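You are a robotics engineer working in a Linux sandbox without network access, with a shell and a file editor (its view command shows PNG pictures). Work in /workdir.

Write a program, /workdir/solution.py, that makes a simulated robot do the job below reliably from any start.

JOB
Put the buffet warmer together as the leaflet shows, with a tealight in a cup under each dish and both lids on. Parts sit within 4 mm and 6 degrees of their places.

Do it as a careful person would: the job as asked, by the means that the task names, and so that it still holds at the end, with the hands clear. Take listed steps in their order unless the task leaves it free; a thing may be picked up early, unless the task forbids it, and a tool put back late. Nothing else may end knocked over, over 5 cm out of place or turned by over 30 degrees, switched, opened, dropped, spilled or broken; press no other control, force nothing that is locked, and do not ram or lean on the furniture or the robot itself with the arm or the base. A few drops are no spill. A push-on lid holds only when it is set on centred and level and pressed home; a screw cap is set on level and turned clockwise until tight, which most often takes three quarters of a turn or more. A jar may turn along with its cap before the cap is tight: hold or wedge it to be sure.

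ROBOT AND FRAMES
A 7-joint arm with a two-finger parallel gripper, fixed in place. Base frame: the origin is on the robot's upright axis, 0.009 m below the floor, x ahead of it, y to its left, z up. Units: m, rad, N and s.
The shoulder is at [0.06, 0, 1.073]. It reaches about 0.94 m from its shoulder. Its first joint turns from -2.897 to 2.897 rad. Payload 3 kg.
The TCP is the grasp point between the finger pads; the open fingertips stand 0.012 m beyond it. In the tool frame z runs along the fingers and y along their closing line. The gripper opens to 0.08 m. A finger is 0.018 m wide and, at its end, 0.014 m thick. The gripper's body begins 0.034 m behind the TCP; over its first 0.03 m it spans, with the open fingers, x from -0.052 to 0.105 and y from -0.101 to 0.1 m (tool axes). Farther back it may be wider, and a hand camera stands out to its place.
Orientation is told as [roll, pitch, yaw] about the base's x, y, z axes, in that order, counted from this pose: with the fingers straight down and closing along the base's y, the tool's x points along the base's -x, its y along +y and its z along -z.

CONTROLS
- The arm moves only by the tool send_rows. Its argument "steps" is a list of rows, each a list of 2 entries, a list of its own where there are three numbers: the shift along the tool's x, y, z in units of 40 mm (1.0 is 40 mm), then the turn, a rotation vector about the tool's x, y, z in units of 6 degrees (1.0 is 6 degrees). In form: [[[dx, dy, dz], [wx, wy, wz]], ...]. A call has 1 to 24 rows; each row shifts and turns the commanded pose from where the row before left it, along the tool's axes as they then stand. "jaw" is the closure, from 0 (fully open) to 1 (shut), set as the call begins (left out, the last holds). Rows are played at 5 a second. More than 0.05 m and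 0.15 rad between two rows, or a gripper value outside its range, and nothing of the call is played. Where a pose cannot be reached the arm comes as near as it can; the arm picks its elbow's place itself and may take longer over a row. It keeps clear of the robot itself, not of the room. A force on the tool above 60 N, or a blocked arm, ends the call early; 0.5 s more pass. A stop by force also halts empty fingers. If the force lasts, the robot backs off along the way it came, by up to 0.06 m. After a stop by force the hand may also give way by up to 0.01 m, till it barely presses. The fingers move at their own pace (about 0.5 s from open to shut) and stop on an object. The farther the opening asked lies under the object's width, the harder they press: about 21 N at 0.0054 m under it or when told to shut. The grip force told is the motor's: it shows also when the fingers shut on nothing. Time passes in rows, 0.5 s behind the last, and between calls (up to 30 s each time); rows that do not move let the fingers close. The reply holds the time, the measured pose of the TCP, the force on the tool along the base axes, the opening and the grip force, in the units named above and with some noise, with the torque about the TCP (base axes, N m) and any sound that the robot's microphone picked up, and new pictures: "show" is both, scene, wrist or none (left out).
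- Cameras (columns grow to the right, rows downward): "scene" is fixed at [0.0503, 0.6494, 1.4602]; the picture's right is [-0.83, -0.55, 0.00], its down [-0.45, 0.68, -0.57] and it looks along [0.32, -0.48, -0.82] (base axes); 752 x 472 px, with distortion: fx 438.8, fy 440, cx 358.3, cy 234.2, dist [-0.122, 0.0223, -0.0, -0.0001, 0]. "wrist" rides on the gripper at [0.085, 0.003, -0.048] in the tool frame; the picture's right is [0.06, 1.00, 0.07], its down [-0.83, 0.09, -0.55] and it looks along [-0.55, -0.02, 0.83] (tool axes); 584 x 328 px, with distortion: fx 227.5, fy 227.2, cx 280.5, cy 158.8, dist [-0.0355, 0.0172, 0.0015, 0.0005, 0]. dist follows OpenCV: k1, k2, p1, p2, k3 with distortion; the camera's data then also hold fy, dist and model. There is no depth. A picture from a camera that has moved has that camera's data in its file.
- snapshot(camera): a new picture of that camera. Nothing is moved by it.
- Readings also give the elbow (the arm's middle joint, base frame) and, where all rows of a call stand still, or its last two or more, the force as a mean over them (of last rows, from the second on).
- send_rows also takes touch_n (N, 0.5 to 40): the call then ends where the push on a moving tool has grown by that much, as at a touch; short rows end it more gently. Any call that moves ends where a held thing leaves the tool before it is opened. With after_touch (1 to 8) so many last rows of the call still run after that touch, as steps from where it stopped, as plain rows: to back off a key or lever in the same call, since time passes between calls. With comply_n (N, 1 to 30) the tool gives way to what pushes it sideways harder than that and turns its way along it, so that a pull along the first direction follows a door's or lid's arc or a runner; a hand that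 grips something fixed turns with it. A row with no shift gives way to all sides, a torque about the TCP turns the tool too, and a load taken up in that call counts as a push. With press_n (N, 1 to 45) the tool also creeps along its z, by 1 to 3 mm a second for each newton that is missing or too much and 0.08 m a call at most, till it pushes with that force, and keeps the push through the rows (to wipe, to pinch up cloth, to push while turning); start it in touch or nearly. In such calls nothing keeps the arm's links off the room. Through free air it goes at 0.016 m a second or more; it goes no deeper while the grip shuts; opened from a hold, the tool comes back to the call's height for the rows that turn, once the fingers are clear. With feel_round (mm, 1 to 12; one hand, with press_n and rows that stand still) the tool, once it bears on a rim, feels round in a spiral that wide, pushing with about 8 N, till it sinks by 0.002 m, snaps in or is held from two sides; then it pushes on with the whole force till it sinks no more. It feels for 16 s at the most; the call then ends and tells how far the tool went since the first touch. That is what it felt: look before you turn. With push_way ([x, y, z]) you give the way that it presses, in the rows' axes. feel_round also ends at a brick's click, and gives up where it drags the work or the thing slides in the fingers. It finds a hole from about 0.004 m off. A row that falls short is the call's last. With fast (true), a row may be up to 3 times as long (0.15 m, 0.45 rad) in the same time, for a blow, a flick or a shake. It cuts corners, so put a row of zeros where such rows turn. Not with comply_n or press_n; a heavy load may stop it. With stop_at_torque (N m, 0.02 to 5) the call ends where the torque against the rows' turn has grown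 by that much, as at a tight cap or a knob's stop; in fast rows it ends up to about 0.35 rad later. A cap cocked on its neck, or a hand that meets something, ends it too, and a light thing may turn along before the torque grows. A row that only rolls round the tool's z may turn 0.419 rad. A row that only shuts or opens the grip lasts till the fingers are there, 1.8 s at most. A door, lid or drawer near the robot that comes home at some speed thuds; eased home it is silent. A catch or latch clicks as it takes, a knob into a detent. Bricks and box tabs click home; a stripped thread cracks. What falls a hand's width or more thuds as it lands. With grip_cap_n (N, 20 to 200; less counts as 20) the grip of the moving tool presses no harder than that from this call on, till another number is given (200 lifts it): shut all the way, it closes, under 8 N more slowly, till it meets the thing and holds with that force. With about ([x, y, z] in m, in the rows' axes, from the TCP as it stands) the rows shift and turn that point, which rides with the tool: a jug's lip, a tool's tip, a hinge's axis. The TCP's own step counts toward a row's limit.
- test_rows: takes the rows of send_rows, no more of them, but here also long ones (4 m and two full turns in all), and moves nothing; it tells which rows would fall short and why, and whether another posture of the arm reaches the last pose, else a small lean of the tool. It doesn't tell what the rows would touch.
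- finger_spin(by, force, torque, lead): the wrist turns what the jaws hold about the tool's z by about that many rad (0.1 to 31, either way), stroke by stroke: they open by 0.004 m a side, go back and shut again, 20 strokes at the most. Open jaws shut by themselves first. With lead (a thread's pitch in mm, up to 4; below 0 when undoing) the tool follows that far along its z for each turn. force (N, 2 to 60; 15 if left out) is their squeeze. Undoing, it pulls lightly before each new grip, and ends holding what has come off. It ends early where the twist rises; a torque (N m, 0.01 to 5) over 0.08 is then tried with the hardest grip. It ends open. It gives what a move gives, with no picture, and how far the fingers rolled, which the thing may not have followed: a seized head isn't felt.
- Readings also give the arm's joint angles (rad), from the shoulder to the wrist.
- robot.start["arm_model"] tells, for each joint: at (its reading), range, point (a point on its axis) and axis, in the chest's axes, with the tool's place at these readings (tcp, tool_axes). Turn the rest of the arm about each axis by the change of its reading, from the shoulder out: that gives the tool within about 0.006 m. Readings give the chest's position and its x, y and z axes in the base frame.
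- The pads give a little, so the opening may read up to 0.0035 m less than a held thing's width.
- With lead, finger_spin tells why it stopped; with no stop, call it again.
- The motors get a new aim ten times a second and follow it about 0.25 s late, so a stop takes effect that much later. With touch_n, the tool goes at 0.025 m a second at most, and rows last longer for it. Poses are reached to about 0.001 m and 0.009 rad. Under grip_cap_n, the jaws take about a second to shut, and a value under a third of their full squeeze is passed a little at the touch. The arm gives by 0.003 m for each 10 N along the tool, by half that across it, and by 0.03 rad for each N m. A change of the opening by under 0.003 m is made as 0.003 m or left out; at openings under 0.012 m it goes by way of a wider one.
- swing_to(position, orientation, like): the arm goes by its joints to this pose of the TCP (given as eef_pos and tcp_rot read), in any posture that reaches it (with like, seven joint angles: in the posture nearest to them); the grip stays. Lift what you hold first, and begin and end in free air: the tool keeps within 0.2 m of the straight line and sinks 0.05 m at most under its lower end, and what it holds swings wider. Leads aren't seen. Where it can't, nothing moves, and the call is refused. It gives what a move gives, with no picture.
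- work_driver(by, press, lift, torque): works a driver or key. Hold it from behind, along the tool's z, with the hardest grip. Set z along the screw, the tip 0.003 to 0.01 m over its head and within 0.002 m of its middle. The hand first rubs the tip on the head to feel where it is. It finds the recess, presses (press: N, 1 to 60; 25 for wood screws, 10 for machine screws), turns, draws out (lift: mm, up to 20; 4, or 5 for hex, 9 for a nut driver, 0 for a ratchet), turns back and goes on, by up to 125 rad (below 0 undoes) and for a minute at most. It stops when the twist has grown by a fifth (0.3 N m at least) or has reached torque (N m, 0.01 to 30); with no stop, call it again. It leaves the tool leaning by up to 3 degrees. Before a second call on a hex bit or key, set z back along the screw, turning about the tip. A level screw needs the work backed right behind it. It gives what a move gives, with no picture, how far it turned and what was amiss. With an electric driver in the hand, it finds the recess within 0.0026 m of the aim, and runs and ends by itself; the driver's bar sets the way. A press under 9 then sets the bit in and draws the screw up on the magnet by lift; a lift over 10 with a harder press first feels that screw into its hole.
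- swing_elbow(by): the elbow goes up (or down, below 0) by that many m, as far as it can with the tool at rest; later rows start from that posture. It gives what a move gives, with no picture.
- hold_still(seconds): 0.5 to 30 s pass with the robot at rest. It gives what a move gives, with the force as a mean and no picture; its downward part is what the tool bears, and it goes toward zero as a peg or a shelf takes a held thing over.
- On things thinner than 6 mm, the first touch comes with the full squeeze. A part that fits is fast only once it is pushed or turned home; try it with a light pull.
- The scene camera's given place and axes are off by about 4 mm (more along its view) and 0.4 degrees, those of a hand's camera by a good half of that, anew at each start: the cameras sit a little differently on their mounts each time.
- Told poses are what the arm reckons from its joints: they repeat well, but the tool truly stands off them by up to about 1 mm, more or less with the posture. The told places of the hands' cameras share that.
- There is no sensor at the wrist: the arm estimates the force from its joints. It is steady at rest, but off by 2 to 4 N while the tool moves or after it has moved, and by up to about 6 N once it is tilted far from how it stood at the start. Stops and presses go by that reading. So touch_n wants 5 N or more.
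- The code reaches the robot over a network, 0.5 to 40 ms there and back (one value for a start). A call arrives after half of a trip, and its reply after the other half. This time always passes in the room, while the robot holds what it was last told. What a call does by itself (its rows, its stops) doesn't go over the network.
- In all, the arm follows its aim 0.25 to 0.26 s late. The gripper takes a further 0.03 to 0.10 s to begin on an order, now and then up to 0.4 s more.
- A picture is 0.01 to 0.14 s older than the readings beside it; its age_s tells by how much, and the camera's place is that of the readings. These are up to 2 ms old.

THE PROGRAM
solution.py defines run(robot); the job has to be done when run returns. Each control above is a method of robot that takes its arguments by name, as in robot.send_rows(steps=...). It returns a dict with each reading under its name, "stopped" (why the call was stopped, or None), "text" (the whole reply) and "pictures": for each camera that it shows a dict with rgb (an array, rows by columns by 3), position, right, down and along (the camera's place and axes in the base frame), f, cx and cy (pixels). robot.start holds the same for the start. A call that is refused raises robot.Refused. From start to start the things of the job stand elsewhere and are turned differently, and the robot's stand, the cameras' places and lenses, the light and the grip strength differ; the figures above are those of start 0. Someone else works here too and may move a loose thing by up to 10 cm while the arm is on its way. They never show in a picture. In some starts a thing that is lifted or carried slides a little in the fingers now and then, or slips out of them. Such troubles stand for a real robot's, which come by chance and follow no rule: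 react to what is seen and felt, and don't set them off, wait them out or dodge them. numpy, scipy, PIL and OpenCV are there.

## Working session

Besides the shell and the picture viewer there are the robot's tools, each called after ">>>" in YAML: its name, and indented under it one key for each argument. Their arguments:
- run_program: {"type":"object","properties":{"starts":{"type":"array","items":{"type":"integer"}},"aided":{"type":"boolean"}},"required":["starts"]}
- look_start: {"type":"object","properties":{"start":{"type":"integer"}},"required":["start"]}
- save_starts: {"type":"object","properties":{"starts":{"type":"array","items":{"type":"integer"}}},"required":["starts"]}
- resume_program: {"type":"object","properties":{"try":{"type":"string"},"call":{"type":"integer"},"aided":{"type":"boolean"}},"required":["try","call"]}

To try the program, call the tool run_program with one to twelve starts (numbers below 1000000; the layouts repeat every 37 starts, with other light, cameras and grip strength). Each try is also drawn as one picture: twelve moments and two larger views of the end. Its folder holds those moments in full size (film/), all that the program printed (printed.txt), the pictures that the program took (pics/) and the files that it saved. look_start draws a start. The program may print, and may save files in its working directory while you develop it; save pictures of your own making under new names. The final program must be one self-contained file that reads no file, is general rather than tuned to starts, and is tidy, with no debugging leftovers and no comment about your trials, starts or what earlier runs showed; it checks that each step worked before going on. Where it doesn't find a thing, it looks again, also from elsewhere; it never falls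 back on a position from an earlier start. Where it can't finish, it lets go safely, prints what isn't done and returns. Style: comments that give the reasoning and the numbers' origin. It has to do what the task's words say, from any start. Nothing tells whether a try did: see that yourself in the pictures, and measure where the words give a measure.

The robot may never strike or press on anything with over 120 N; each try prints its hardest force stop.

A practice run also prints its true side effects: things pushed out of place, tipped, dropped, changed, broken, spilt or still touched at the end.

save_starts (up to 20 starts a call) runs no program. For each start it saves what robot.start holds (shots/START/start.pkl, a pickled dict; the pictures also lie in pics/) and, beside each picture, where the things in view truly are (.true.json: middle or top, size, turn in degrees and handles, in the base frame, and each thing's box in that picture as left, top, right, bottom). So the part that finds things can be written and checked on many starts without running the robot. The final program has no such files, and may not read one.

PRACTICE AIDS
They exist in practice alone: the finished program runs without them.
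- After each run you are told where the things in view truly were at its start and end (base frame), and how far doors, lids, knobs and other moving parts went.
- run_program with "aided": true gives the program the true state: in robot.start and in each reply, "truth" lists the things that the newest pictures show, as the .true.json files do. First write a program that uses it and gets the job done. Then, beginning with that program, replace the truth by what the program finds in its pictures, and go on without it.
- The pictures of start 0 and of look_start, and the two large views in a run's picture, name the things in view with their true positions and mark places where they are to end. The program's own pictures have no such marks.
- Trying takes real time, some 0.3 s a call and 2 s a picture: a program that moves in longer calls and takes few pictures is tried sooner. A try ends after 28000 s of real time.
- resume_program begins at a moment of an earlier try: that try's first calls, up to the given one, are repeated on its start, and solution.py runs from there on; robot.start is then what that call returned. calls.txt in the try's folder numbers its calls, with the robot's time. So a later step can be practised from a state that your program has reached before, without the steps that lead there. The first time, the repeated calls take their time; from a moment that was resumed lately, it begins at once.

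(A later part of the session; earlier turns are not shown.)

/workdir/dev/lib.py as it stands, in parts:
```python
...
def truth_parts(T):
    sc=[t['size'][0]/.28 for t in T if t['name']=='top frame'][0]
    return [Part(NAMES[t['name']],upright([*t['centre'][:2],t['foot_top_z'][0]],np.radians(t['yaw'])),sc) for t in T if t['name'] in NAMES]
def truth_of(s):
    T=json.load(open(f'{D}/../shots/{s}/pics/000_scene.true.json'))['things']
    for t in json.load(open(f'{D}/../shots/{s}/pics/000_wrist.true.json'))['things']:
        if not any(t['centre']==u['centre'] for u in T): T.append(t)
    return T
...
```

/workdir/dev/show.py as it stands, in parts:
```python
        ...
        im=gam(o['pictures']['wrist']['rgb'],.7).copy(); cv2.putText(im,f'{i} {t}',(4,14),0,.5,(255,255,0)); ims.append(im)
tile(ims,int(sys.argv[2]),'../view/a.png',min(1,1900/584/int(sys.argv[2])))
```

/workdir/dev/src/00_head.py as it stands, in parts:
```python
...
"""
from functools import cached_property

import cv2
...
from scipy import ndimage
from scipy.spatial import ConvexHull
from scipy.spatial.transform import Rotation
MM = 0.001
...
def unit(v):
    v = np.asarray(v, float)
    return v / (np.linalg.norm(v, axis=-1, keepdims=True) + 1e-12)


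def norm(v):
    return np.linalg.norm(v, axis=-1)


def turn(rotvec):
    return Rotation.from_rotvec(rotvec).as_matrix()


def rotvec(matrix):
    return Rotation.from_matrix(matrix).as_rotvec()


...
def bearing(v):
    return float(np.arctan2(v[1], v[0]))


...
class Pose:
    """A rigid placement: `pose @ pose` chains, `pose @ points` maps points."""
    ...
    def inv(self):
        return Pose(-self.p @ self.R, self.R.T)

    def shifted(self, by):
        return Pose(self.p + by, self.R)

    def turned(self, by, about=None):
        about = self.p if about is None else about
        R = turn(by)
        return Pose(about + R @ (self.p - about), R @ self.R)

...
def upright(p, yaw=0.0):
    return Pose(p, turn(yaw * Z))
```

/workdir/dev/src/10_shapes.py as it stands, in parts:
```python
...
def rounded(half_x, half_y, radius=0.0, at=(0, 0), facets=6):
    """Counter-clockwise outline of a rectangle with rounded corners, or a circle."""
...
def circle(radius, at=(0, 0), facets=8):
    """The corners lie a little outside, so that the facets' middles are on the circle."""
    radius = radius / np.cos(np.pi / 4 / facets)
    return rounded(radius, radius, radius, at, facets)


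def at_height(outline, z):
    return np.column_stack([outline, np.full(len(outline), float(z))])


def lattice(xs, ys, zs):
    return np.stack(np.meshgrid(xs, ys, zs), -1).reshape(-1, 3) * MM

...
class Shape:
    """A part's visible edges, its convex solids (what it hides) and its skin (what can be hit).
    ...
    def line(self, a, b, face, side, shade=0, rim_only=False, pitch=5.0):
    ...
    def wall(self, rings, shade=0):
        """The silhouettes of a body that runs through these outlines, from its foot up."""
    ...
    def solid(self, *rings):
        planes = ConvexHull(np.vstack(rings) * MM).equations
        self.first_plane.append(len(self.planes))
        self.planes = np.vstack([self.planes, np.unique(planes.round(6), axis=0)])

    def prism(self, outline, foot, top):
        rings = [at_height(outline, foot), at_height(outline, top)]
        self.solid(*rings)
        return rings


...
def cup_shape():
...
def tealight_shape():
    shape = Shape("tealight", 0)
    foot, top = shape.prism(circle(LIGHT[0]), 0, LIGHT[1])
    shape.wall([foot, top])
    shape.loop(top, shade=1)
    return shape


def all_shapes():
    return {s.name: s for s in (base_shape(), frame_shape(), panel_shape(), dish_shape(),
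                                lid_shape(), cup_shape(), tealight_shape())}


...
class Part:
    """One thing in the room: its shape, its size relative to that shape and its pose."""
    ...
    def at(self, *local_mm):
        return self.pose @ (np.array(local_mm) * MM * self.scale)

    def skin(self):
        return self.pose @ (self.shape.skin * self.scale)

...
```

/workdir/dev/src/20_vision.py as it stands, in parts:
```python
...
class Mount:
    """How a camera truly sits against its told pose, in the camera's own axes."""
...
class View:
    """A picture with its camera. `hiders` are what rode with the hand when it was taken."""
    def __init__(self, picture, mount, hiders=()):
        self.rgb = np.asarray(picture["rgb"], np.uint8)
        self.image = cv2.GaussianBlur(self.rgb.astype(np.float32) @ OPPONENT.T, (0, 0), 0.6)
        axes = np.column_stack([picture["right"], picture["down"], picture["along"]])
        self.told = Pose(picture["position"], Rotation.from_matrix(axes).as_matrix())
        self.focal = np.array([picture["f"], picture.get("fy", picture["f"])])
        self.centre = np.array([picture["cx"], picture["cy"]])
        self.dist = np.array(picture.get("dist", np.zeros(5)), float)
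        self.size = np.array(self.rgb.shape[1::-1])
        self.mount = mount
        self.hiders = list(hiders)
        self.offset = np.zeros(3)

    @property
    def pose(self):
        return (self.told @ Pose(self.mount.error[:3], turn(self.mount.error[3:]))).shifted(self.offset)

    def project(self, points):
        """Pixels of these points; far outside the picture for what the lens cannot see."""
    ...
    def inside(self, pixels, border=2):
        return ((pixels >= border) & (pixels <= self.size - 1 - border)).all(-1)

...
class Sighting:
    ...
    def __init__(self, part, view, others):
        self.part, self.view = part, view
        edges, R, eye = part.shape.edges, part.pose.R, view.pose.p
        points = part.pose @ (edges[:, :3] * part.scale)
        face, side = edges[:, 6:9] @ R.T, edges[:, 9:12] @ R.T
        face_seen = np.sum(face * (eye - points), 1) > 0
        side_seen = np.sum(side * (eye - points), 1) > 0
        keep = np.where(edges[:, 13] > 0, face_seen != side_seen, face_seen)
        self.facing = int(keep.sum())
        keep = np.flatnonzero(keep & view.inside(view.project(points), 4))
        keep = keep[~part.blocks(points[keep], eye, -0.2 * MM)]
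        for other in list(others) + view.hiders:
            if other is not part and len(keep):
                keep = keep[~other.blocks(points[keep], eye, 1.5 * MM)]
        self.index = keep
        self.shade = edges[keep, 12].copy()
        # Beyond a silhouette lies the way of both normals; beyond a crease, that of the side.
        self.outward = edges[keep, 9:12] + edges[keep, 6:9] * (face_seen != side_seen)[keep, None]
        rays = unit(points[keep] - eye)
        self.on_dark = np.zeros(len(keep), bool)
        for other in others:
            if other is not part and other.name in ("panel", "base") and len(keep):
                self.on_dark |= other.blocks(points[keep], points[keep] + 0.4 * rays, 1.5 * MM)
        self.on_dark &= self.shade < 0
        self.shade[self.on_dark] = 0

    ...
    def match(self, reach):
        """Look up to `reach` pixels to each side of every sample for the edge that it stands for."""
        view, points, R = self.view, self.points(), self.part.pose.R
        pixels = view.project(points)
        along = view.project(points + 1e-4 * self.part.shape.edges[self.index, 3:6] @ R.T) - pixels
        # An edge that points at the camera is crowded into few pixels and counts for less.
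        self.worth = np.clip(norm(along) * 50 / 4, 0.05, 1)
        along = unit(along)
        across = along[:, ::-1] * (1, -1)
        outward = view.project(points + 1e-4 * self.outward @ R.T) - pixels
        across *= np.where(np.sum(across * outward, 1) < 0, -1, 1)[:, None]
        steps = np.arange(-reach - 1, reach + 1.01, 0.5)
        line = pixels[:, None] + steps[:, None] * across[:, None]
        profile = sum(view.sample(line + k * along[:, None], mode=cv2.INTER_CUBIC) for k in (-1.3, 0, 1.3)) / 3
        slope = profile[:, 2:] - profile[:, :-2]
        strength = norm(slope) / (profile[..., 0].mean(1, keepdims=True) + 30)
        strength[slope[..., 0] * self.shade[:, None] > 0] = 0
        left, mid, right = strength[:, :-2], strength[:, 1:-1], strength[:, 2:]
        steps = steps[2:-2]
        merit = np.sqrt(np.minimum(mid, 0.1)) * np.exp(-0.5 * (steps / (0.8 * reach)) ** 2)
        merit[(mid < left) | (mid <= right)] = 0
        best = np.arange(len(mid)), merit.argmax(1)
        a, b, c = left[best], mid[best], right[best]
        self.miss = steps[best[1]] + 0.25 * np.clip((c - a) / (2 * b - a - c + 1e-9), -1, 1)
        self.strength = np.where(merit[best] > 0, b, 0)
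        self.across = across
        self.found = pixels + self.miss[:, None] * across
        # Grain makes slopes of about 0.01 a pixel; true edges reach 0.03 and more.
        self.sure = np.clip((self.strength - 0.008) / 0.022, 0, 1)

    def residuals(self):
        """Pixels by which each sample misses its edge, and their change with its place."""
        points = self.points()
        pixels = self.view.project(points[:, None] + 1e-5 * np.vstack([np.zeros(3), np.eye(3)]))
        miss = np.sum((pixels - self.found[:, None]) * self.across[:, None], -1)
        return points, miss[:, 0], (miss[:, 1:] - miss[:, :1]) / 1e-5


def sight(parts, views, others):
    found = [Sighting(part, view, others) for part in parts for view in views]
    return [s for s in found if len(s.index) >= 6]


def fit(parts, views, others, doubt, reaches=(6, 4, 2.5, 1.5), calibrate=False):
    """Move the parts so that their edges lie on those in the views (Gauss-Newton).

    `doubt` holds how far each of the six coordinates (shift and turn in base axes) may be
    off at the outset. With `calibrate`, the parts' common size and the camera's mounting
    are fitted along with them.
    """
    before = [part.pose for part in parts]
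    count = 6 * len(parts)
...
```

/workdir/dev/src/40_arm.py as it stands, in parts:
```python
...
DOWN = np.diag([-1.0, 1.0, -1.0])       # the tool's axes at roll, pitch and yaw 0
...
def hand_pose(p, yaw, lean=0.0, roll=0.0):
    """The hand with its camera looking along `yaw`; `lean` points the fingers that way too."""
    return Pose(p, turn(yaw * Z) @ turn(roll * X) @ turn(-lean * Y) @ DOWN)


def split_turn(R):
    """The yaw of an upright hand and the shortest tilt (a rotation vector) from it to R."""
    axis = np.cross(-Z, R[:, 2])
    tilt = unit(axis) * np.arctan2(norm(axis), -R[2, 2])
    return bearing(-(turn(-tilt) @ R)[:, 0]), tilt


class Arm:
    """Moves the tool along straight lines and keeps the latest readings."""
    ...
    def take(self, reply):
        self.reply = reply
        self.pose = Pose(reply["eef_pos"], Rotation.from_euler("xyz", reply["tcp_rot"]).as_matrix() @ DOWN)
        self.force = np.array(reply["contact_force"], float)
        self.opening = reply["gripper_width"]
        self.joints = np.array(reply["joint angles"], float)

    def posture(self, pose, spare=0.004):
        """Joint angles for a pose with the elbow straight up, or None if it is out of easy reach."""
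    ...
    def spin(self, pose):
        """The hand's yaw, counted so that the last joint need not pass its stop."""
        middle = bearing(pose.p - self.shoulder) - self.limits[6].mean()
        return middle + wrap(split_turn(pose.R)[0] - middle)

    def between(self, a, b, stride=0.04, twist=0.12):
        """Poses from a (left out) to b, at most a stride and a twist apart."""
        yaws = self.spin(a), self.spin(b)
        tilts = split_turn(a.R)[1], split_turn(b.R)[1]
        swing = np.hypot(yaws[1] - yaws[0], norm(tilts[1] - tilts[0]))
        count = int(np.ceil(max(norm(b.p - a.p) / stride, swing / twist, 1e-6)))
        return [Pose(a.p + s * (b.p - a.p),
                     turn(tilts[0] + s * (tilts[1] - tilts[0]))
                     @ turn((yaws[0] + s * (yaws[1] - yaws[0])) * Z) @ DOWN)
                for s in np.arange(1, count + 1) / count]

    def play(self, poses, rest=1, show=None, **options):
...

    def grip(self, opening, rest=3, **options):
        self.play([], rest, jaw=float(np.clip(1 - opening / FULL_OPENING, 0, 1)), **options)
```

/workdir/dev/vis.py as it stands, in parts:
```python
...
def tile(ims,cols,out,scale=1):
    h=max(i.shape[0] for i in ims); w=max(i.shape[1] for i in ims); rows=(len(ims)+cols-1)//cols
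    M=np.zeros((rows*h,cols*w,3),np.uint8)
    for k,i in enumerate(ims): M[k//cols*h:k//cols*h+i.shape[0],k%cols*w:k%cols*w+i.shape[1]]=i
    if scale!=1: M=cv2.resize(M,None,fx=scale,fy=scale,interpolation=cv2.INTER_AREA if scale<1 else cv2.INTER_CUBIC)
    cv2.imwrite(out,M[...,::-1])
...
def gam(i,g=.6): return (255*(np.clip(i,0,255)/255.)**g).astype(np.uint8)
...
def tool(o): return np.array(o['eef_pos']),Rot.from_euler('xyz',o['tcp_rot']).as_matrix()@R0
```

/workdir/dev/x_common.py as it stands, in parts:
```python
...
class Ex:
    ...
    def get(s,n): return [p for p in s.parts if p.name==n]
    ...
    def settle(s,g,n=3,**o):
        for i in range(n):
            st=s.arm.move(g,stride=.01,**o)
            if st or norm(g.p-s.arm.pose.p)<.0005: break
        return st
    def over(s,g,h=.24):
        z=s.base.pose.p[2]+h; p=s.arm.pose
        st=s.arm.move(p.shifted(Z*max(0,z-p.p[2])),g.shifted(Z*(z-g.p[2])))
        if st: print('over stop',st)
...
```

View /workdir/view/b.png

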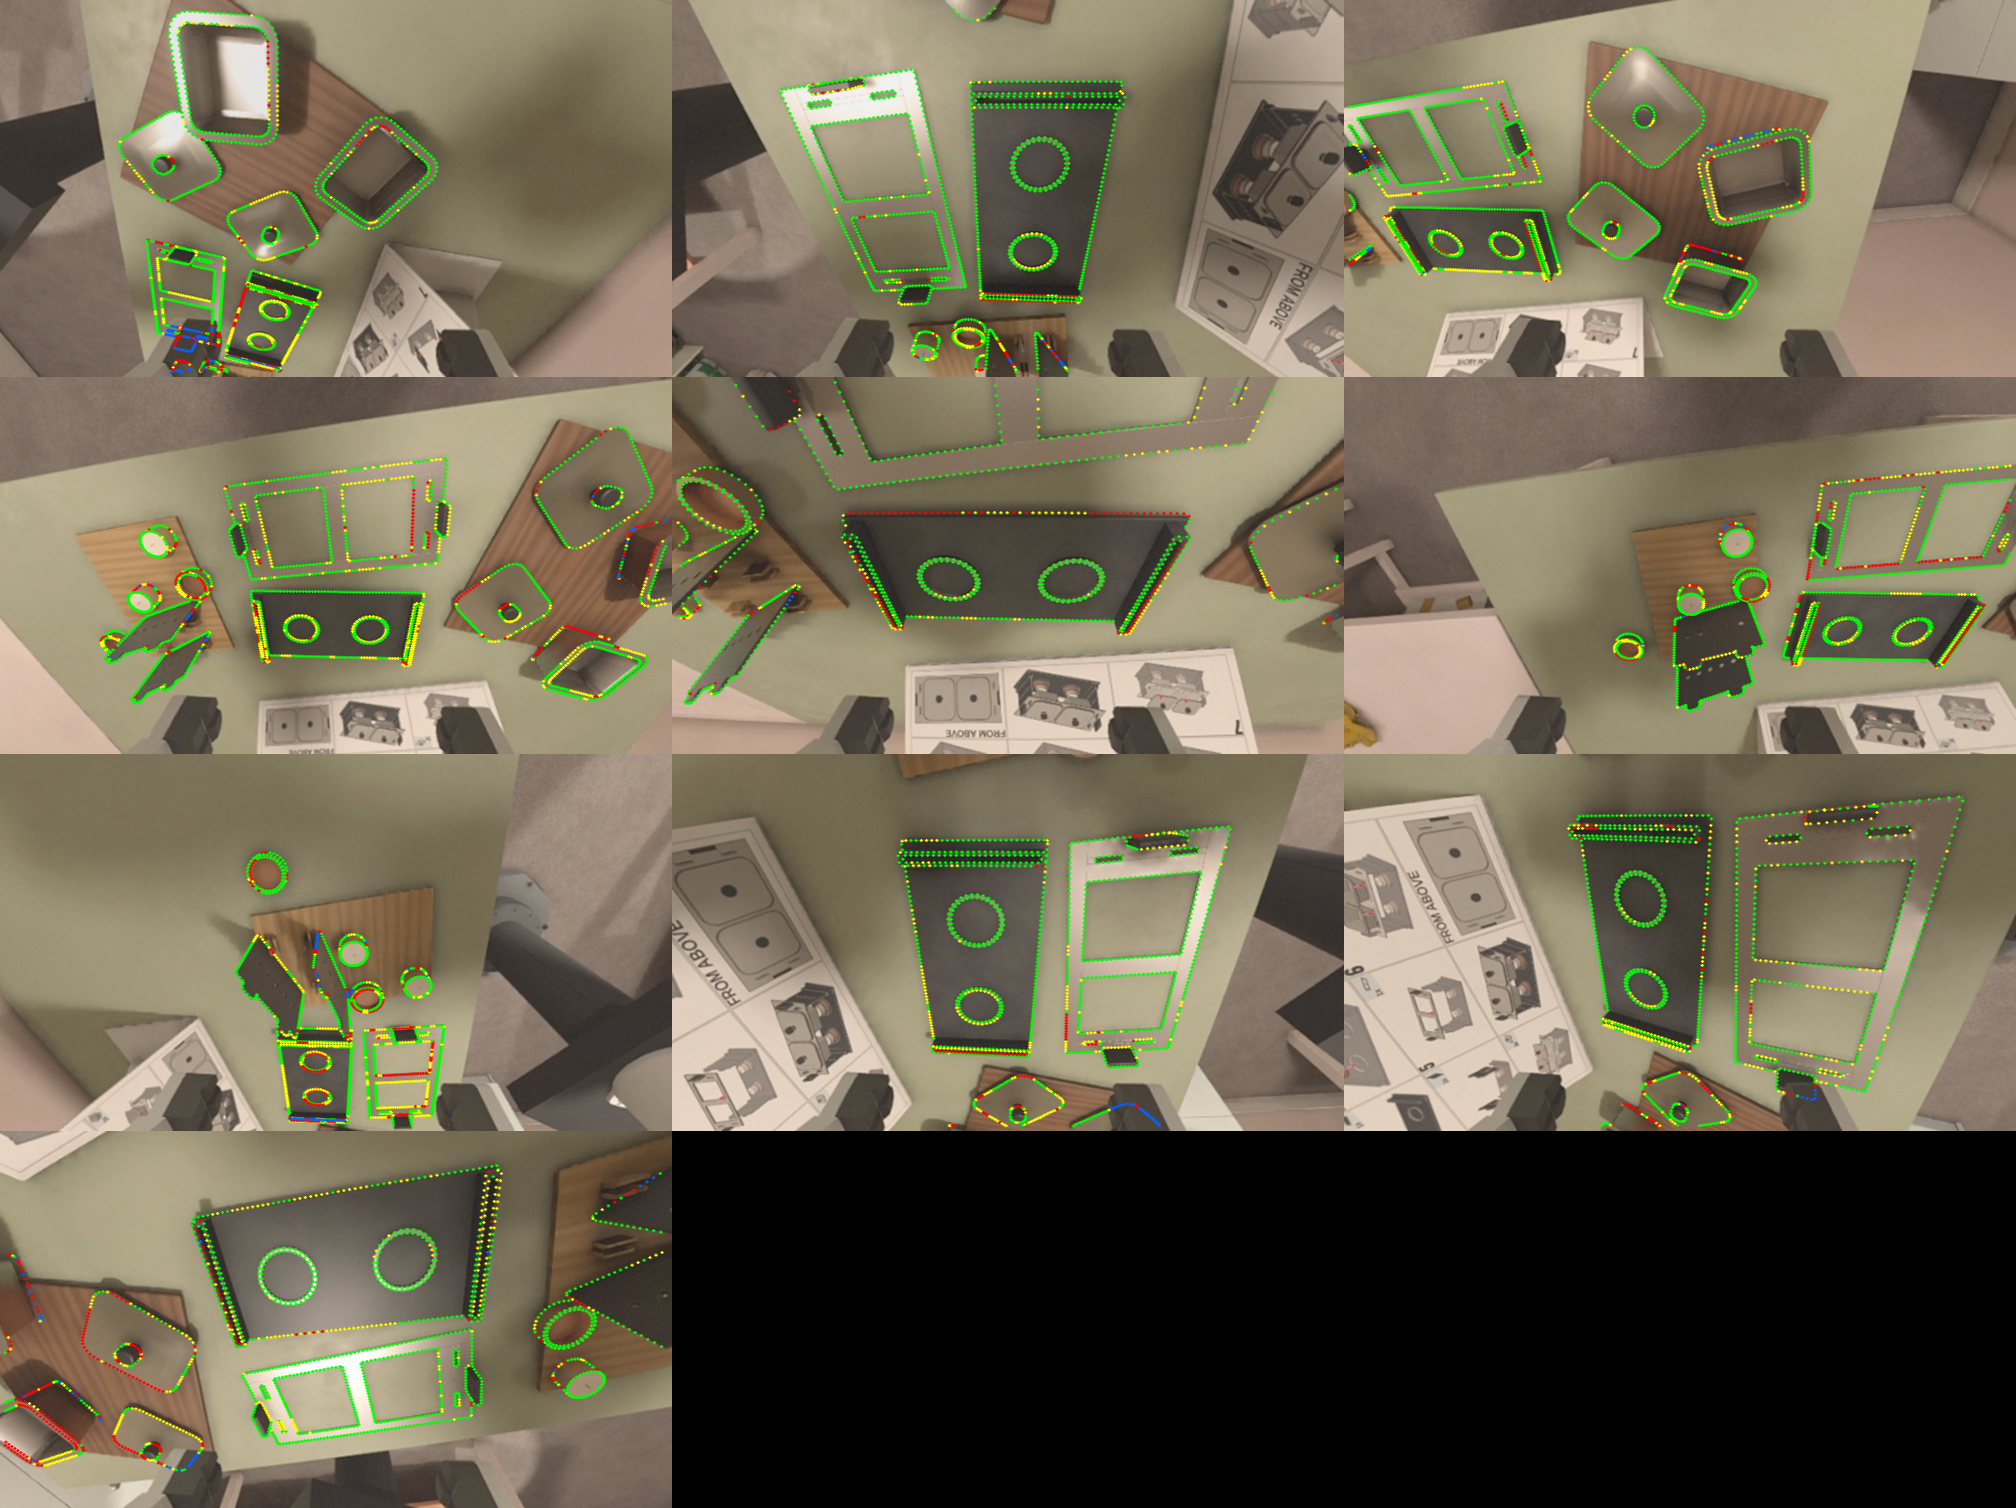

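```bash
cd /workdir/dev; python3 - <<'E'
s=open('src/20_vision.py').read()
a=s.index('def fit(')
s=s[:a]+'''def fit(parts, views, others, doubt, reaches=(5, 4, 3, 2, 1.5), about=None, calibrate=False):
    """Move the parts so that their edges lie on those in the views (Gauss-Newton).

    `doubt` holds how far each of the six coordinates may be off at the outset: shift and turn
    in base axes, or in the frame `about`. With `calibrate`, the parts' common size and the
    camera's mounting are fitted along with them.
    """
    count, mount = 6 * len(parts), views[0].mount
    stiffness = np.r_[np.resize(doubt, count), 0.05, mount.doubt] ** -2.0
    drift = np.r_[np.zeros(count + 1), mount.error]
    size = count + 7 if calibrate else count
    for k, reach in enumerate(reaches):
        if k % 2 == 0:
            sightings = sight(parts, views, others)
        for s in sightings:
            s.match(reach)
        for _ in range(2):
            normal, pull = np.diag(stiffness), stiffness * drift
            for s in sightings:
                points, miss, slope = s.residuals()
                pivot, eye = about or Pose(s.part.pose.p), s.view.pose
                arm = points - pivot.p
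                jacobian = np.hstack([slope @ pivot.R, np.cross(arm, slope) @ pivot.R,
                                      np.sum(slope * arm, 1, keepdims=True),
                                      -slope @ eye.R, -np.cross(points - eye.p, slope) @ eye.R])
                # Edges are found to about half a pixel; strays fade out by the square.
                weight = s.sure * s.worth / (1 + (miss / (0.2 * reach ** 1.7 + 0.3)) ** 2) ** 2 / 0.5 ** 2
                where = np.r_[6 * parts.index(s.part) + np.arange(6), count + np.arange(7)]
                normal[np.ix_(where, where)] += jacobian.T @ (jacobian * weight[:, None])
                pull[where] += jacobian.T @ (weight * miss)
            step = -np.linalg.solve(normal[:size, :size], pull[:size])
            drift[:size] += step
            for part, move in zip(parts, step[:count].reshape(-1, 6)):
                pivot = about or Pose(part.pose.p)
                part.pose = part.pose.turned(pivot.R @ move[3:], pivot.p).shifted(pivot.R @ move[:3])
                part.scale *= 1 + (step[count] if calibrate else 0)
            mount.error = drift[count + 1:].copy()


def support(part, views, others):
    """The share of the part's visible edges that the views confirm; None if too few are in sight.

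    Dark, light and plain edges count alike, so that a dish cannot pass for a lid without a knob.
    """
    hits, total = np.zeros((2, 3))
    for s in sight([part], views, others):
        s.match(2.5)
        worth = s.worth * np.where(s.on_dark, 0.3, 1)
        group = part.shape.edges[s.index, 12].astype(int) + 1
        hits += np.bincount(group, worth * s.sure * np.clip(1.5 - np.abs(s.miss) / s.slack, 0, 1), 3)
        total += np.bincount(group, worth, 3)
    if total.sum() < 12:
        return None
    return float(np.average(hits / (total + 1), weights=np.minimum(total, 20)))


'''
s=s.replace("""        along = unit(along)
""","""        along = unit(along)
        # The true edges are rounded, so from close by they may lie 0.6 mm off the model's.
        self.slack = np.maximum(0.9, 0.6 * MM * view.focal[0] / norm(points - view.pose.p))
""")
s=s.replace("""        return (self.told @ Pose(self.mount.error[:3], turn(self.mount.error[3:]))).shifted(self.offset)
""","""        return self.told @ Pose(self.mount.error[:3], turn(self.mount.error[3:]))
""").replace("        self.offset = np.zeros(3)\n","").replace("        self.facing = int(keep.sum())\n","")
open('src/20_vision.py','w').write(s)

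s=open('src/00_head.py').read()
s=s.replace("    return Rotation.from_rotvec(rotvec).as_matrix()","    return cv2.Rodrigues(np.array(rotvec, float))[0]")
s=s.replace("from functools import cached_property\n","from collections import namedtuple\nfrom functools import cached_property\nfrom itertools import product\n")
open('src/00_head.py','w').write(s)

s=open('src/10_shapes.py').read()
s=s.replace('''def all_shapes():''','''def finger_shape():
    """In tool axes, from the pad's face. It only ever hides things."""
    shape = Shape("finger", 0)
    _, root = shape.prism(rounded(9, 7, at=(0, 7)), 12, -4)
    shape.solid(root, at_height(rounded(10, 12, at=(0, 24)), -34))
    return shape


def all_shapes():''').replace("cup_shape(), tealight_shape())}","cup_shape(), tealight_shape(), finger_shape())}")
s=s.replace('''    def skin(self):
''','''    def moved_to(self, pose):
        return Part(self.name, pose, self.scale)

    def middle(self):
        return self.at(0, 0, self.shape.skin[:, 2].max() / 2 / MM)

    def skin(self):
''')
open('src/10_shapes.py','w').write(s+'\n')

s=open('src/40_arm.py').read()
s=s.replace('''    """The yaw of an upright hand and the shortest tilt (a rotation vector) from it to R."""
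    axis = np.cross(-Z, R[:, 2])
    tilt = unit(axis) * np.arctan2(norm(axis), -R[2, 2])
    return bearing(-(turn(-tilt) @ R)[:, 0]), tilt
''','''    """The yaw of an upright hand and the shortest tilt from it to R, in that hand's axes."""
    axis = np.cross(-Z, R[:, 2])
    tilt = unit(axis) * np.arctan2(norm(axis), -R[2, 2])
    plumb = turn(-tilt) @ R
    return bearing(-plumb[:, 0]), tilt @ plumb
''').replace('''                     turn(tilts[0] + s * (tilts[1] - tilts[0]))
                     @ turn((yaws[0] + s * (yaws[1] - yaws[0])) * Z) @ DOWN)
''','''                     turn((yaws[0] + s * (yaws[1] - yaws[0])) * Z) @ DOWN
                     @ turn(tilts[0] + s * (tilts[1] - tilts[0])))
''')
s=s.replace('''    def grip(self''','''    def settle(self, goal, point):
        """Bring a point that rides with the hand to within 0.4 mm of where the goal puts it.

        The joints stick until their aim is about 1 mm or 0.009 rad ahead, so the error is fed
        back a few times, and turns below that are made up for by shifting.
        """
        local = goal.inv() @ point
        for _ in range(5):
            error = point - self.pose @ local
            askew = norm(rotvec(goal.R @ self.pose.R.T)) > 0.008
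            if not askew and norm(error * (1, 1, 0.5)) < 0.4 * MM:
                break
            if self.move(goal if askew else self.pose.shifted(error), stride=0.01):
                break

    def unwind(self):
        """Swing back to the usual posture if the wrist has flipped over."""
        usual = self.posture(self.pose)
        if usual is not None and norm((self.joints - usual)[4:]) > 1.8:
            angles = Rotation.from_matrix(self.pose.R @ DOWN).as_euler("xyz")
            self.take(self.robot.swing_to(position=self.pose.p.tolist(), orientation=angles.tolist(),
                                          like=usual.tolist()))

    def grip(self''')
open('src/40_arm.py','w').write(s+'\n')
E
cat > src/50_plan.py <<'E'
# ---------------------------------------------------------------- planning

# The leaflet's steps. `places` are the seats in the carrier's frame (mm), `entry` is how far
# a part sinks into its seat, and `ledge` how high around it the fingertips meet the carrier.
Step = namedtuple("Step", "name count carrier places yaw entry ledge")
STEPS = (
    Step("cup", 2, "base", ((57, 0, 8), (-57, 0, 8)), 0, 5, 5),
    Step("tealight", 2, "cup", ((0, 0, 2.5),), 0, 14, 13.5),
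    Step("panel", 2, "base", ((122, 0, 8), (-122, 0, 8)), np.pi / 2, 19, 19),
    Step("frame", 1, "base", ((0, 0, 106),), 0, 11, 0),
    Step("dish", 2, "frame", ((57, 0, -46), (-57, 0, -46)), 0, 48, 48),
    Step("lid", 2, "dish", ((0, 0, 43),), 0, 7, 7),
)

# `hand` is the tool's pose in the part's frame and `tips` the height of its lowest corner there.
Grip = namedtuple("Grip", "hand tips width opening cost")
Plan = namedtuple("Plan", "part grip seat cost")


def finger_boxes(opening):
    """Lower and upper corners of boxes around a finger, in tool axes with y taken unsigned."""
    boxes = [((-9, 0, -4), (9, 14, 12)), ((-10, 8, -10), (10, 18, -4)),
             ((-10, 12, -16), (10, 22, -10)), ((-11, 12, -34), (11, 26, -16))]
    return np.array(boxes) * MM + opening / 2 * Y


# The gripper's body in two tiers, the wrist, the plug beside it and the camera on its stalk.
BODY_BOXES = MM * np.array([((-22, 0, -50), (22, 102, -34)), ((-32, 0, -100), (32, 102, -50)),
                            ((-50, 0, -250), (50, 50, -100)), ((-52, 0, -90), (-30, 22, -38)),
                            ((30, 0, -85), (114, 25, -34))])


def distance(points, hand, boxes):
    """How near the points come to these boxes of the hand."""
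    local = hand.inv() @ points
    local[:, 1] = np.abs(local[:, 1])
    gaps = np.maximum(boxes[:, 0] - local[:, None], local[:, None] - boxes[:, 1])
    return norm(np.maximum(gaps, 0)).min(initial=1.0)


def hull_points(boxes):
    """Points on the lower faces of these boxes, on both sides of the hand."""
    points = np.vstack([lattice(np.linspace(a[0], b[0], 4), np.linspace(a[1], b[1], 4), b[2])
                        for a, b in boxes / MM])
    return np.vstack([points, points * (1, -1, 1)])


BODY_POINTS = hull_points(BODY_BOXES)


def holds(name):
    """Where a part can be held: the fingertips' place (mm), the hand's yaw, the width and a cost."""
    around, both = np.radians(np.arange(0, 360, 15)), (0, np.pi)
    if name == "cup":           # as deep as the surface under it allows
        return [((0, 0, z), yaw, 48, cost) for yaw in around for z, cost in ((2.5, 0), (6.5, 1.5))]
    if name == "tealight":      # the tips must stay above the cup's rim, so it falls the last 4 mm
        return [((0, 0, z), yaw, 38, cost) for yaw in around for z, cost in ((10, 0), (15, 1.5))]
    if name == "lid":
        return [((0, 0, 18), yaw, 23, 0) for yaw in around]
    if name == "panel":         # between the tabs; less deep where the other panel stands close
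        return [((x, 0, z), yaw, 3, cost + abs(x) / 20) for yaw in both for x in (0, -10, 10)
                for z, cost in ((76, 0), (82, 0.2), (86, 0.8))]
    if name == "frame":         # across a handle, where the pads bear its weight without twisting
        return [((x, 0, 6), yaw + np.pi / 2, 8, 0) for yaw in both for x in (-136, 136)]
    # A dish is pinched across its rim, which is 13 mm wide with the wall.
    rims = [(48, 0, np.pi / 2), (-48, 0, np.pi / 2), (0, 56.5, 0), (0, -56.5, 0)]
    return [((x, y, 41.5), yaw + across, 13, abs(y) / 200) for yaw in both for x, y, across in rims]


def grips(part):
    """All grips of a part, the plainest first. Leaning gains reach or room but costs accuracy."""
    found = []
    leans = np.radians([0, 8, -8, 16, -16, 24, -24, 32, -32, 40])
    for (tips, yaw, width, cost), lean, spare in product(holds(part.name), leans, (14, 6)):
        tips, width = np.array(tips) * MM * part.scale, width * MM * part.scale
        centre = tips + (12 * np.cos(lean) + 9 * abs(np.sin(lean))) * MM * Z
        found.append(Grip(hand_pose(centre, yaw, lean), tips[2], width, width + spare * MM,
                          cost + 2.5 * abs(lean) + (14 - spare) / 20))
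    return sorted(found, key=lambda grip: grip.cost)


def shortfall(room, least, ample):
    """A cost for having less room than is ample; infinite below the least."""
    return np.inf if room < least else max(0.0, (ample - room) / (ample - least)) ** 2


def fall(step, grip, scale):
    """How far above its seat a part has to be let go because the fingertips can go no lower."""
    return max(0.0, step.ledge * MM * scale - grip.tips)


class Planner:
    """Chooses grips and heights of travel that keep the hand clear of all that is known."""

    def __init__(self, arm, table, obstacles):
        self.arm, self.table = arm, table
        self.points = np.vstack([part.skin() for part in obstacles] + [np.zeros((0, 3))])

    def cost(self, hand, opening, fingers_up=0.0):
        if self.arm.posture(hand) is None:
            return np.inf
        near = self.points[norm(self.points - hand.p) < 0.2]
        fingers = finger_boxes(opening)
        # The boards are not modelled: they are 8 mm thick, with holders up to 24 mm.
        body = min(distance(near, hand, BODY_BOXES), (hand @ BODY_POINTS)[:, 2].min() - self.table - 24 * MM)
        tips = (hand @ hull_points(fingers[:1]))[:, 2].min() - self.table
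        aside = abs(self.arm.spin(hand) - bearing(hand.p - self.arm.shoulder))
        return (1.5 * shortfall(distance(near, hand.shifted(fingers_up * Z), fingers), 0.5 * MM, 6 * MM)
                + 1.5 * shortfall(body, 3 * MM, 14 * MM) + shortfall(tips, 0, 1.5 * MM)
                + 0.06 * aside ** 2 + 0.5 * (self.arm.posture(hand, 0.012) is None))

    def best(self, step, part, seats, tried, bound=np.inf):
        """The cheapest way to take the part and put it on one of the seats, unlike those tried."""
        best = None
        period = part.shape.period or np.pi / 6
        seats = [seat.turned(yaw * Z) for seat in seats for yaw in np.arange(0, 6.28, period)]
        for grip in grips(part):
            if grip.cost >= bound:
                break
            hand = part.pose @ grip.hand
            # A tilted part is best taken across its level diameter.
            cost = grip.cost + 4 * abs(hand.R[2, 1]) + self.cost(hand, grip.opening)
            cost += sum(norm(hand.p - old.p) < 0.015 and abs(hand.R[:, 1] @ old.R[:, 1]) > 0.8 for old in tried)
            for seat in seats if cost < bound else ():
                there = (seat @ grip.hand).shifted(fall(step, grip, part.scale) * Z)
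                total = cost + self.cost(there, grip.width + 10 * MM, 7 * MM)
                if total < bound and self.can_carry(hand, there):
                    best, bound = Plan(part, grip, seat, total), total
        return best

    def can_carry(self, a, b):
        height = max(a.p[2], b.p[2]) + 0.1
        way = self.arm.between(a.shifted((height - a.p[2]) * Z), b.shifted((height - b.p[2]) * Z), 0.1, 0.4)
        return all(self.arm.posture(pose) is not None for pose in way)

    def travel_height(self, a, b, load):
        """The least height of the tool at which it and its load pass 25 mm over everything."""
        riders = np.vstack([BODY_POINTS, hull_points(finger_boxes(self.arm.opening)[:1]), load])
        height = max(a.p[2], b.p[2])
        for pose in [a] + self.arm.between(a, b, 0.02, 0.1):
            points = pose @ riders
            under = np.full(len(points), self.table + 24 * MM)
            pairs = cKDTree(points[:, :2]).sparse_distance_matrix(self.plan_view, 0.03, output_type="ndarray")
            np.maximum.at(under, pairs["i"], self.points[pairs["j"], 2])
            height = max(height, np.max(under - points[:, 2]) + pose.p[2] + 25 * MM)
        return height

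    @cached_property
    def plan_view(self):
        return cKDTree(self.points[:, :2])


E
sed -i 's/^from scipy.spatial import ConvexHull/from scipy.spatial import ConvexHull, cKDTree/' src/00_head.py
cat > t5.py <<'E'
from lib import *
import time,types
def leaflet_pts(T):
    t=[t for t in T if 'leaflet' in t['name']]
    return t[0] if t else None
for s in range(20):
    st=pickle.load(open(f'../shots/{s}/start.pkl','rb')); T=truth_of(s); P=truth_parts(T); arm=Arm(types.SimpleNamespace(start=st))
    b=[p for p in P if p.name=='base'][0]; placed=[b]; out=[]; t0=time.time()
    for step in STEPS:
        seats=[upright(c.at(*a),c.pose.yaw+step.yaw) for c in placed if c.name==step.carrier for a in step.places]
        for i in range(step.count):
            pl=[Planner(arm,b.pose.p[2],[q for q in P if q is not p]).best(step,p,seats,[]) for p in P if p.name==step.name and p not in placed]
            if not any(pl): out.append(step.name[0]+(':NONE' if pl else ':-')); continue
            pl=min(filter(None,pl),key=lambda p:p.cost)
            sk=pl.part.skin(); ob=np.vstack([q.skin() for q in P if q is not pl.part])
            d=norm(sk[:,None,:2]-ob[None,:,:2]); d[sk[:,None,2]>ob[None,:,2]]=1; up=d.min()*1000
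            pl.part.pose=pl.seat; placed.append(pl.part); seats=[x for x in seats if norm(x.p-pl.seat.p)>.01]
            out.append('%s%.1f/%d%s'%(step.name[0],pl.cost,np.degrees(split_turn(pl.grip.hand.R)[1][1]*-1.001),'(up%d)'%up if up<5 else ''))
    print(s,'%.0fs'%(time.time()-t0),*out)
E
python3 t5.py
```

```text
0 3s c0.0/0 c0.0/0 t0.4/8 t0.7/8 p1.8/0 p1.0/8 f0.0/0 d0.1/0 d0.4/8 l0.0/0 l0.0/0
1 2s c0.0/0 c0.0/0 t0.0/0 t0.4/8 p1.1/0 p0.1/0 f0.0/0 d0.0/0 d0.5/0 l0.0/0 l0.0/0
2 3s c0.0/0 c1.3/0 t0.0/0 t2.0/16 p0.0/0 p0.1/0 f0.0/0 d0.0/0 d0.0/0 l0.0/0 l0.0/0
3 2s c0.0/0 c0.0/0 t0.1/0 t0.5/8 p0.0/0 p0.1/0 f0.0/0 d0.0/0 d0.4/0 l0.0/0 l0.0/0
4 4s c0.0/0 c2.1/-24 t0.0/0 t:NONE p0.1/0 p0.1/0 f0.0/0 d0.0/0 d0.4/8 l0.0/0 l0.5/8
5 2s c0.0/0 c0.0/0 t0.0/0 t0.1/0 p0.0/0 p0.1/0 f0.0/0 d0.0/0 d1.2/16 l0.0/0 l2.2/-24
6 2s c0.0/0 c0.1/0 t0.0/0 t0.6/8 p0.1/0 p0.1/0 f0.0/0 d0.1/0 d0.2/0 l0.0/0 l0.1/0
7 2s c0.0/0 c0.5/8 t0.0/0 t0.2/0 p0.1/0 p0.1/0 f0.0/0 d0.1/0 d0.1/0 l0.0/0 l0.1/0
8 3s c0.0/0 c0.0/0 t0.0/0 t0.0/0 p0.1/0 p0.1/0 f0.0/0 d0.1/0 d0.1/0 l0.0/0 l1.0/8(up1)
9 2s c0.0/0 c0.0/0 t0.0/0 t0.0/0 p0.1/0 p0.1/0 f0.0/0 d0.0/0 d0.1/0 l0.0/0 l0.4/8
10 5s c0.2/0 c:NONE t0.0/0 t:NONE p0.0/0 p0.0/0 f0.0/0 d0.0/0 d0.1/0 l0.0/0 l0.0/0
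11 4s c0.0/0 c0.2/0 t0.0/0 t:NONE p0.1/0 p0.1/0 f0.4/-8 d0.0/0 d0.1/0 l0.0/0 l0.0/0
12 3s c0.0/0 c0.0/0 t0.0/0 t0.4/8 p0.9/0 p0.1/0 f0.0/0 d0.0/0 d0.7/-8 l0.0/0 l0.4/8
13 4s c0.0/0 c0.0/0 t0.0/0 t:NONE p0.1/0 p0.1/0 f0.0/0 d0.0/0 d0.7/16 l0.0/0 l0.0/0
14 2s c0.0/0 c0.0/0 t0.0/0 t0.1/0 p0.1/0 p0.1/0 f0.3/-8 d0.0/0 d0.1/0 l0.0/0 l0.7/16
15 2s c0.0/0 c0.0/0 t0.0/0 t0.0/0 p0.1/0 p0.1/0 f0.4/-8 d0.0/0 d0.1/0 l0.0/0 l0.0/0
16 3s c0.0/0 c0.0/0 t0.0/0 t:NONE p0.7/0 p1.7/8 f0.0/0 d0.5/0 d2.7/-32 l0.0/0 l0.0/0
17 4s c0.0/0 c0.0/0 t0.1/0 t4.0/-32 p0.0/0 p0.1/0 f0.0/0 d0.0/0 d1.6/16 l0.0/0 l0.1/0
18 3s c0.6/0 c1.4/8 t0.1/0 t1.1/8 p0.1/0 p0.1/0 f0.0/0 d0.0/0 d0.1/0 l0.0/0 l0.1/0
19 5s c1.5/0 c1.5/0 t0.0/0 t:NONE p1.7/0 p0.1/0 f0.0/0 d0.0/0 d0.0/0 l0.0/0 l0.0/0
```

```bash
cd /workdir/dev; cat > t6.py <<'E'
from lib import *
ims=[]
for s in (2,4,10,11,13,16,17,19,18):
    T=truth_of(s); P=truth_parts(T); c=np.mean([p.pose.p for p in P if p.name in('panel','cup','tealight')],0); az=bearing(c-[.06,0,0]); F=upright(c,az).inv()
    im=np.full((600,600,3),255,np.uint8)
    def px(q): q=F@q; return (int(300-q[1]*1800),int(300-q[0]*1800))
    for p in P:
        for q in p.skin(): cv2.circle(im,px(q),1,{'cup':(200,100,0),'tealight':(0,0,255)}.get(p.name,(0,0,0)),-1)
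        if p.name in('cup','tealight'):
            d=min(norm((q.skin()-p.pose.p)[:,:2]).min() for q in P if q.name=='panel')
            cv2.putText(im,'%d r%d'%(d*1000,norm((p.pose.p-[.06,0,0])[:2])*1000),tuple(np.array(px(p.pose.p))-(30,0)),0,.45,(255,0,0))
    cv2.putText(im,str(s),(5,20),0,.7,(255,0,0)); cv2.rectangle(im,(0,0),(599,599),(0,0,0)); ims.append(im)
tile(ims,3,'../view/a.png',.85)
E
python3 t6.py
```

```text
(no output)
```

View /workdir/view/a.png

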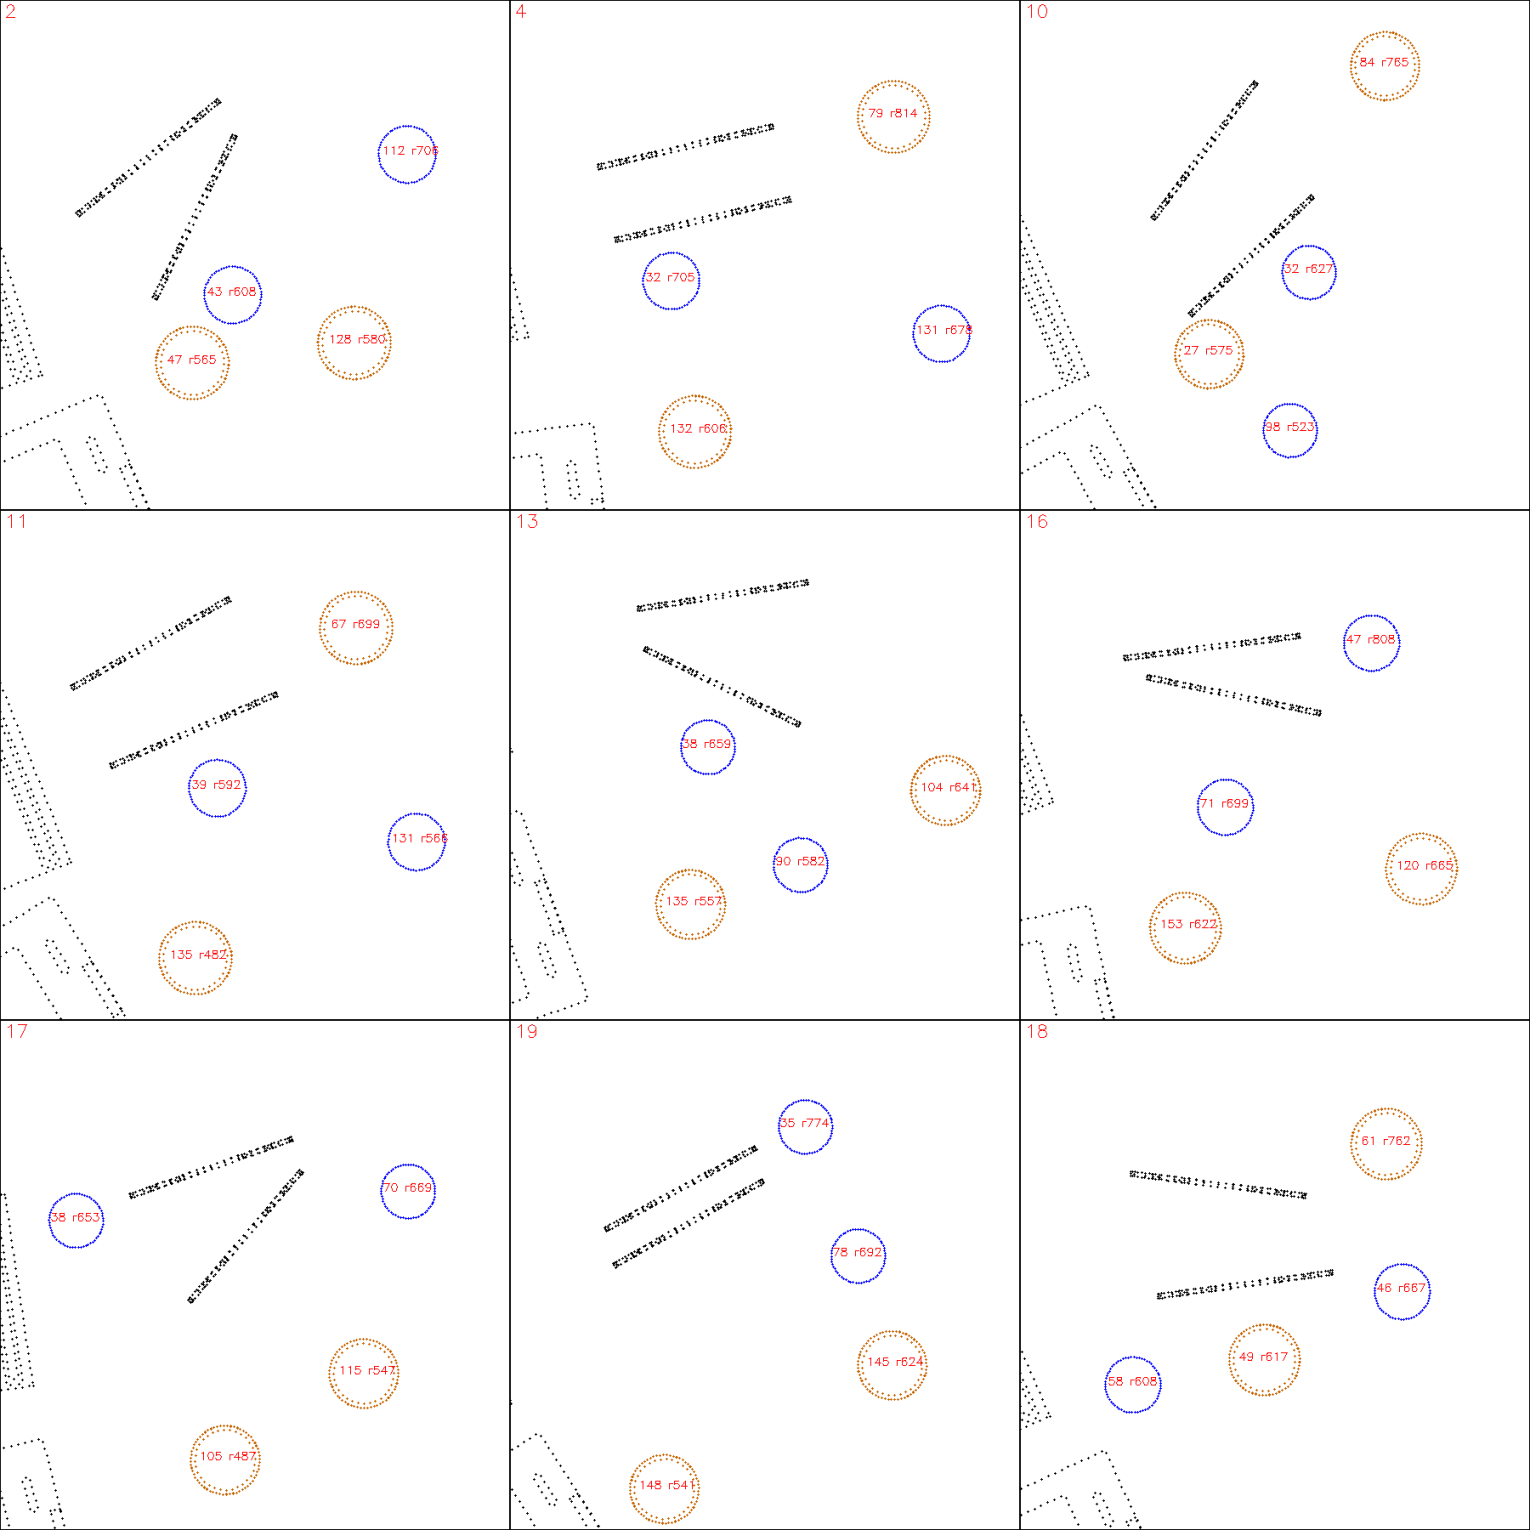

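```bash
cd /workdir/dev; cat > t2.py <<'E'
from lib import *
ims=[]
def boxes(im,v,T,B,k,x0,y0,col):
    for a,b in B:
        for sy in (1,-1):
            c=np.array(list(product(*zip(a,b))))*(1,sy,1); px=(v.project(T@c)-[x0,y0]+.5)*k
            for i in range(8):
                for j in (1,2,4):
                    if i&j==0 and not (c[i,1]==0 and c[i+j,1]==0): cv2.line(im,tuple(px[i].astype(int)),tuple(px[i+j].astype(int)),col,1,cv2.LINE_AA)
for r in ('007_start9','005_start9','004_start9'):
    try: L=pickle.load(open(f'../runs/{r}/log.pkl','rb'))
    except Exception as e: print(e); continue
    P=truth_parts(truth_of(9)); m=Mount(.005,.007); v=View(pickle.load(open('../shots/9/start.pkl','rb'))['pictures']['scene'],m); fit(P,[v],P,[.0003]*3+[.002]*3,calibrate=True)
    for t,o in L:
        if 'scene' in o.get('pictures',{}) and 'eef_pos' in o:
            v=View(o['pictures']['scene'],m); T=Pose(*tool(o)); c=v.project(T@[0.02,0,-.06]); d=T.R.T@unit(v.pose.p-T.p)
            if not v.inside(c,40): continue
            x0,y0=np.clip((c-70).astype(int),0,v.size-140); im=cv2.resize(gam(v.rgb[y0:y0+140,x0:x0+140],.8),None,fx=4.5,fy=4.5,interpolation=cv2.INTER_CUBIC)
            boxes(im,v,T,BODY_BOXES[[3,4]],4.5,x0,y0,(255,0,0)); ims.append((abs(d[1])-abs(d[2]),im)); 
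ims.sort(key=lambda a:-a[0]); print([round(a[0],2) for a in ims])
tile([a[1] for a in ims[:6]],3,'../view/a.png')
E
python3 t2.py
```

```text
[Errno 2] No such file or directory: '../runs/004_start9/log.pkl'
[np.float64(-0.06), np.float64(-0.06), np.float64(-0.07), np.float64(-0.07), np.float64(-0.09), np.float64(-0.14), np.float64(-0.17), np.float64(-0.23), np.float64(-0.23), np.float64(-0.23), np.float64(-0.29), np.float64(-0.3), np.float64(-0.3), np.float64(-0.3), np.float64(-0.43), np.float64(-0.43), np.float64(-0.45), np.float64(-0.54), np.float64(-0.55), np.float64(-0.61), np.float64(-0.62), np.float64(-0.66), np.float64(-0.71), np.float64(-0.84), np.float64(-0.84)]
```

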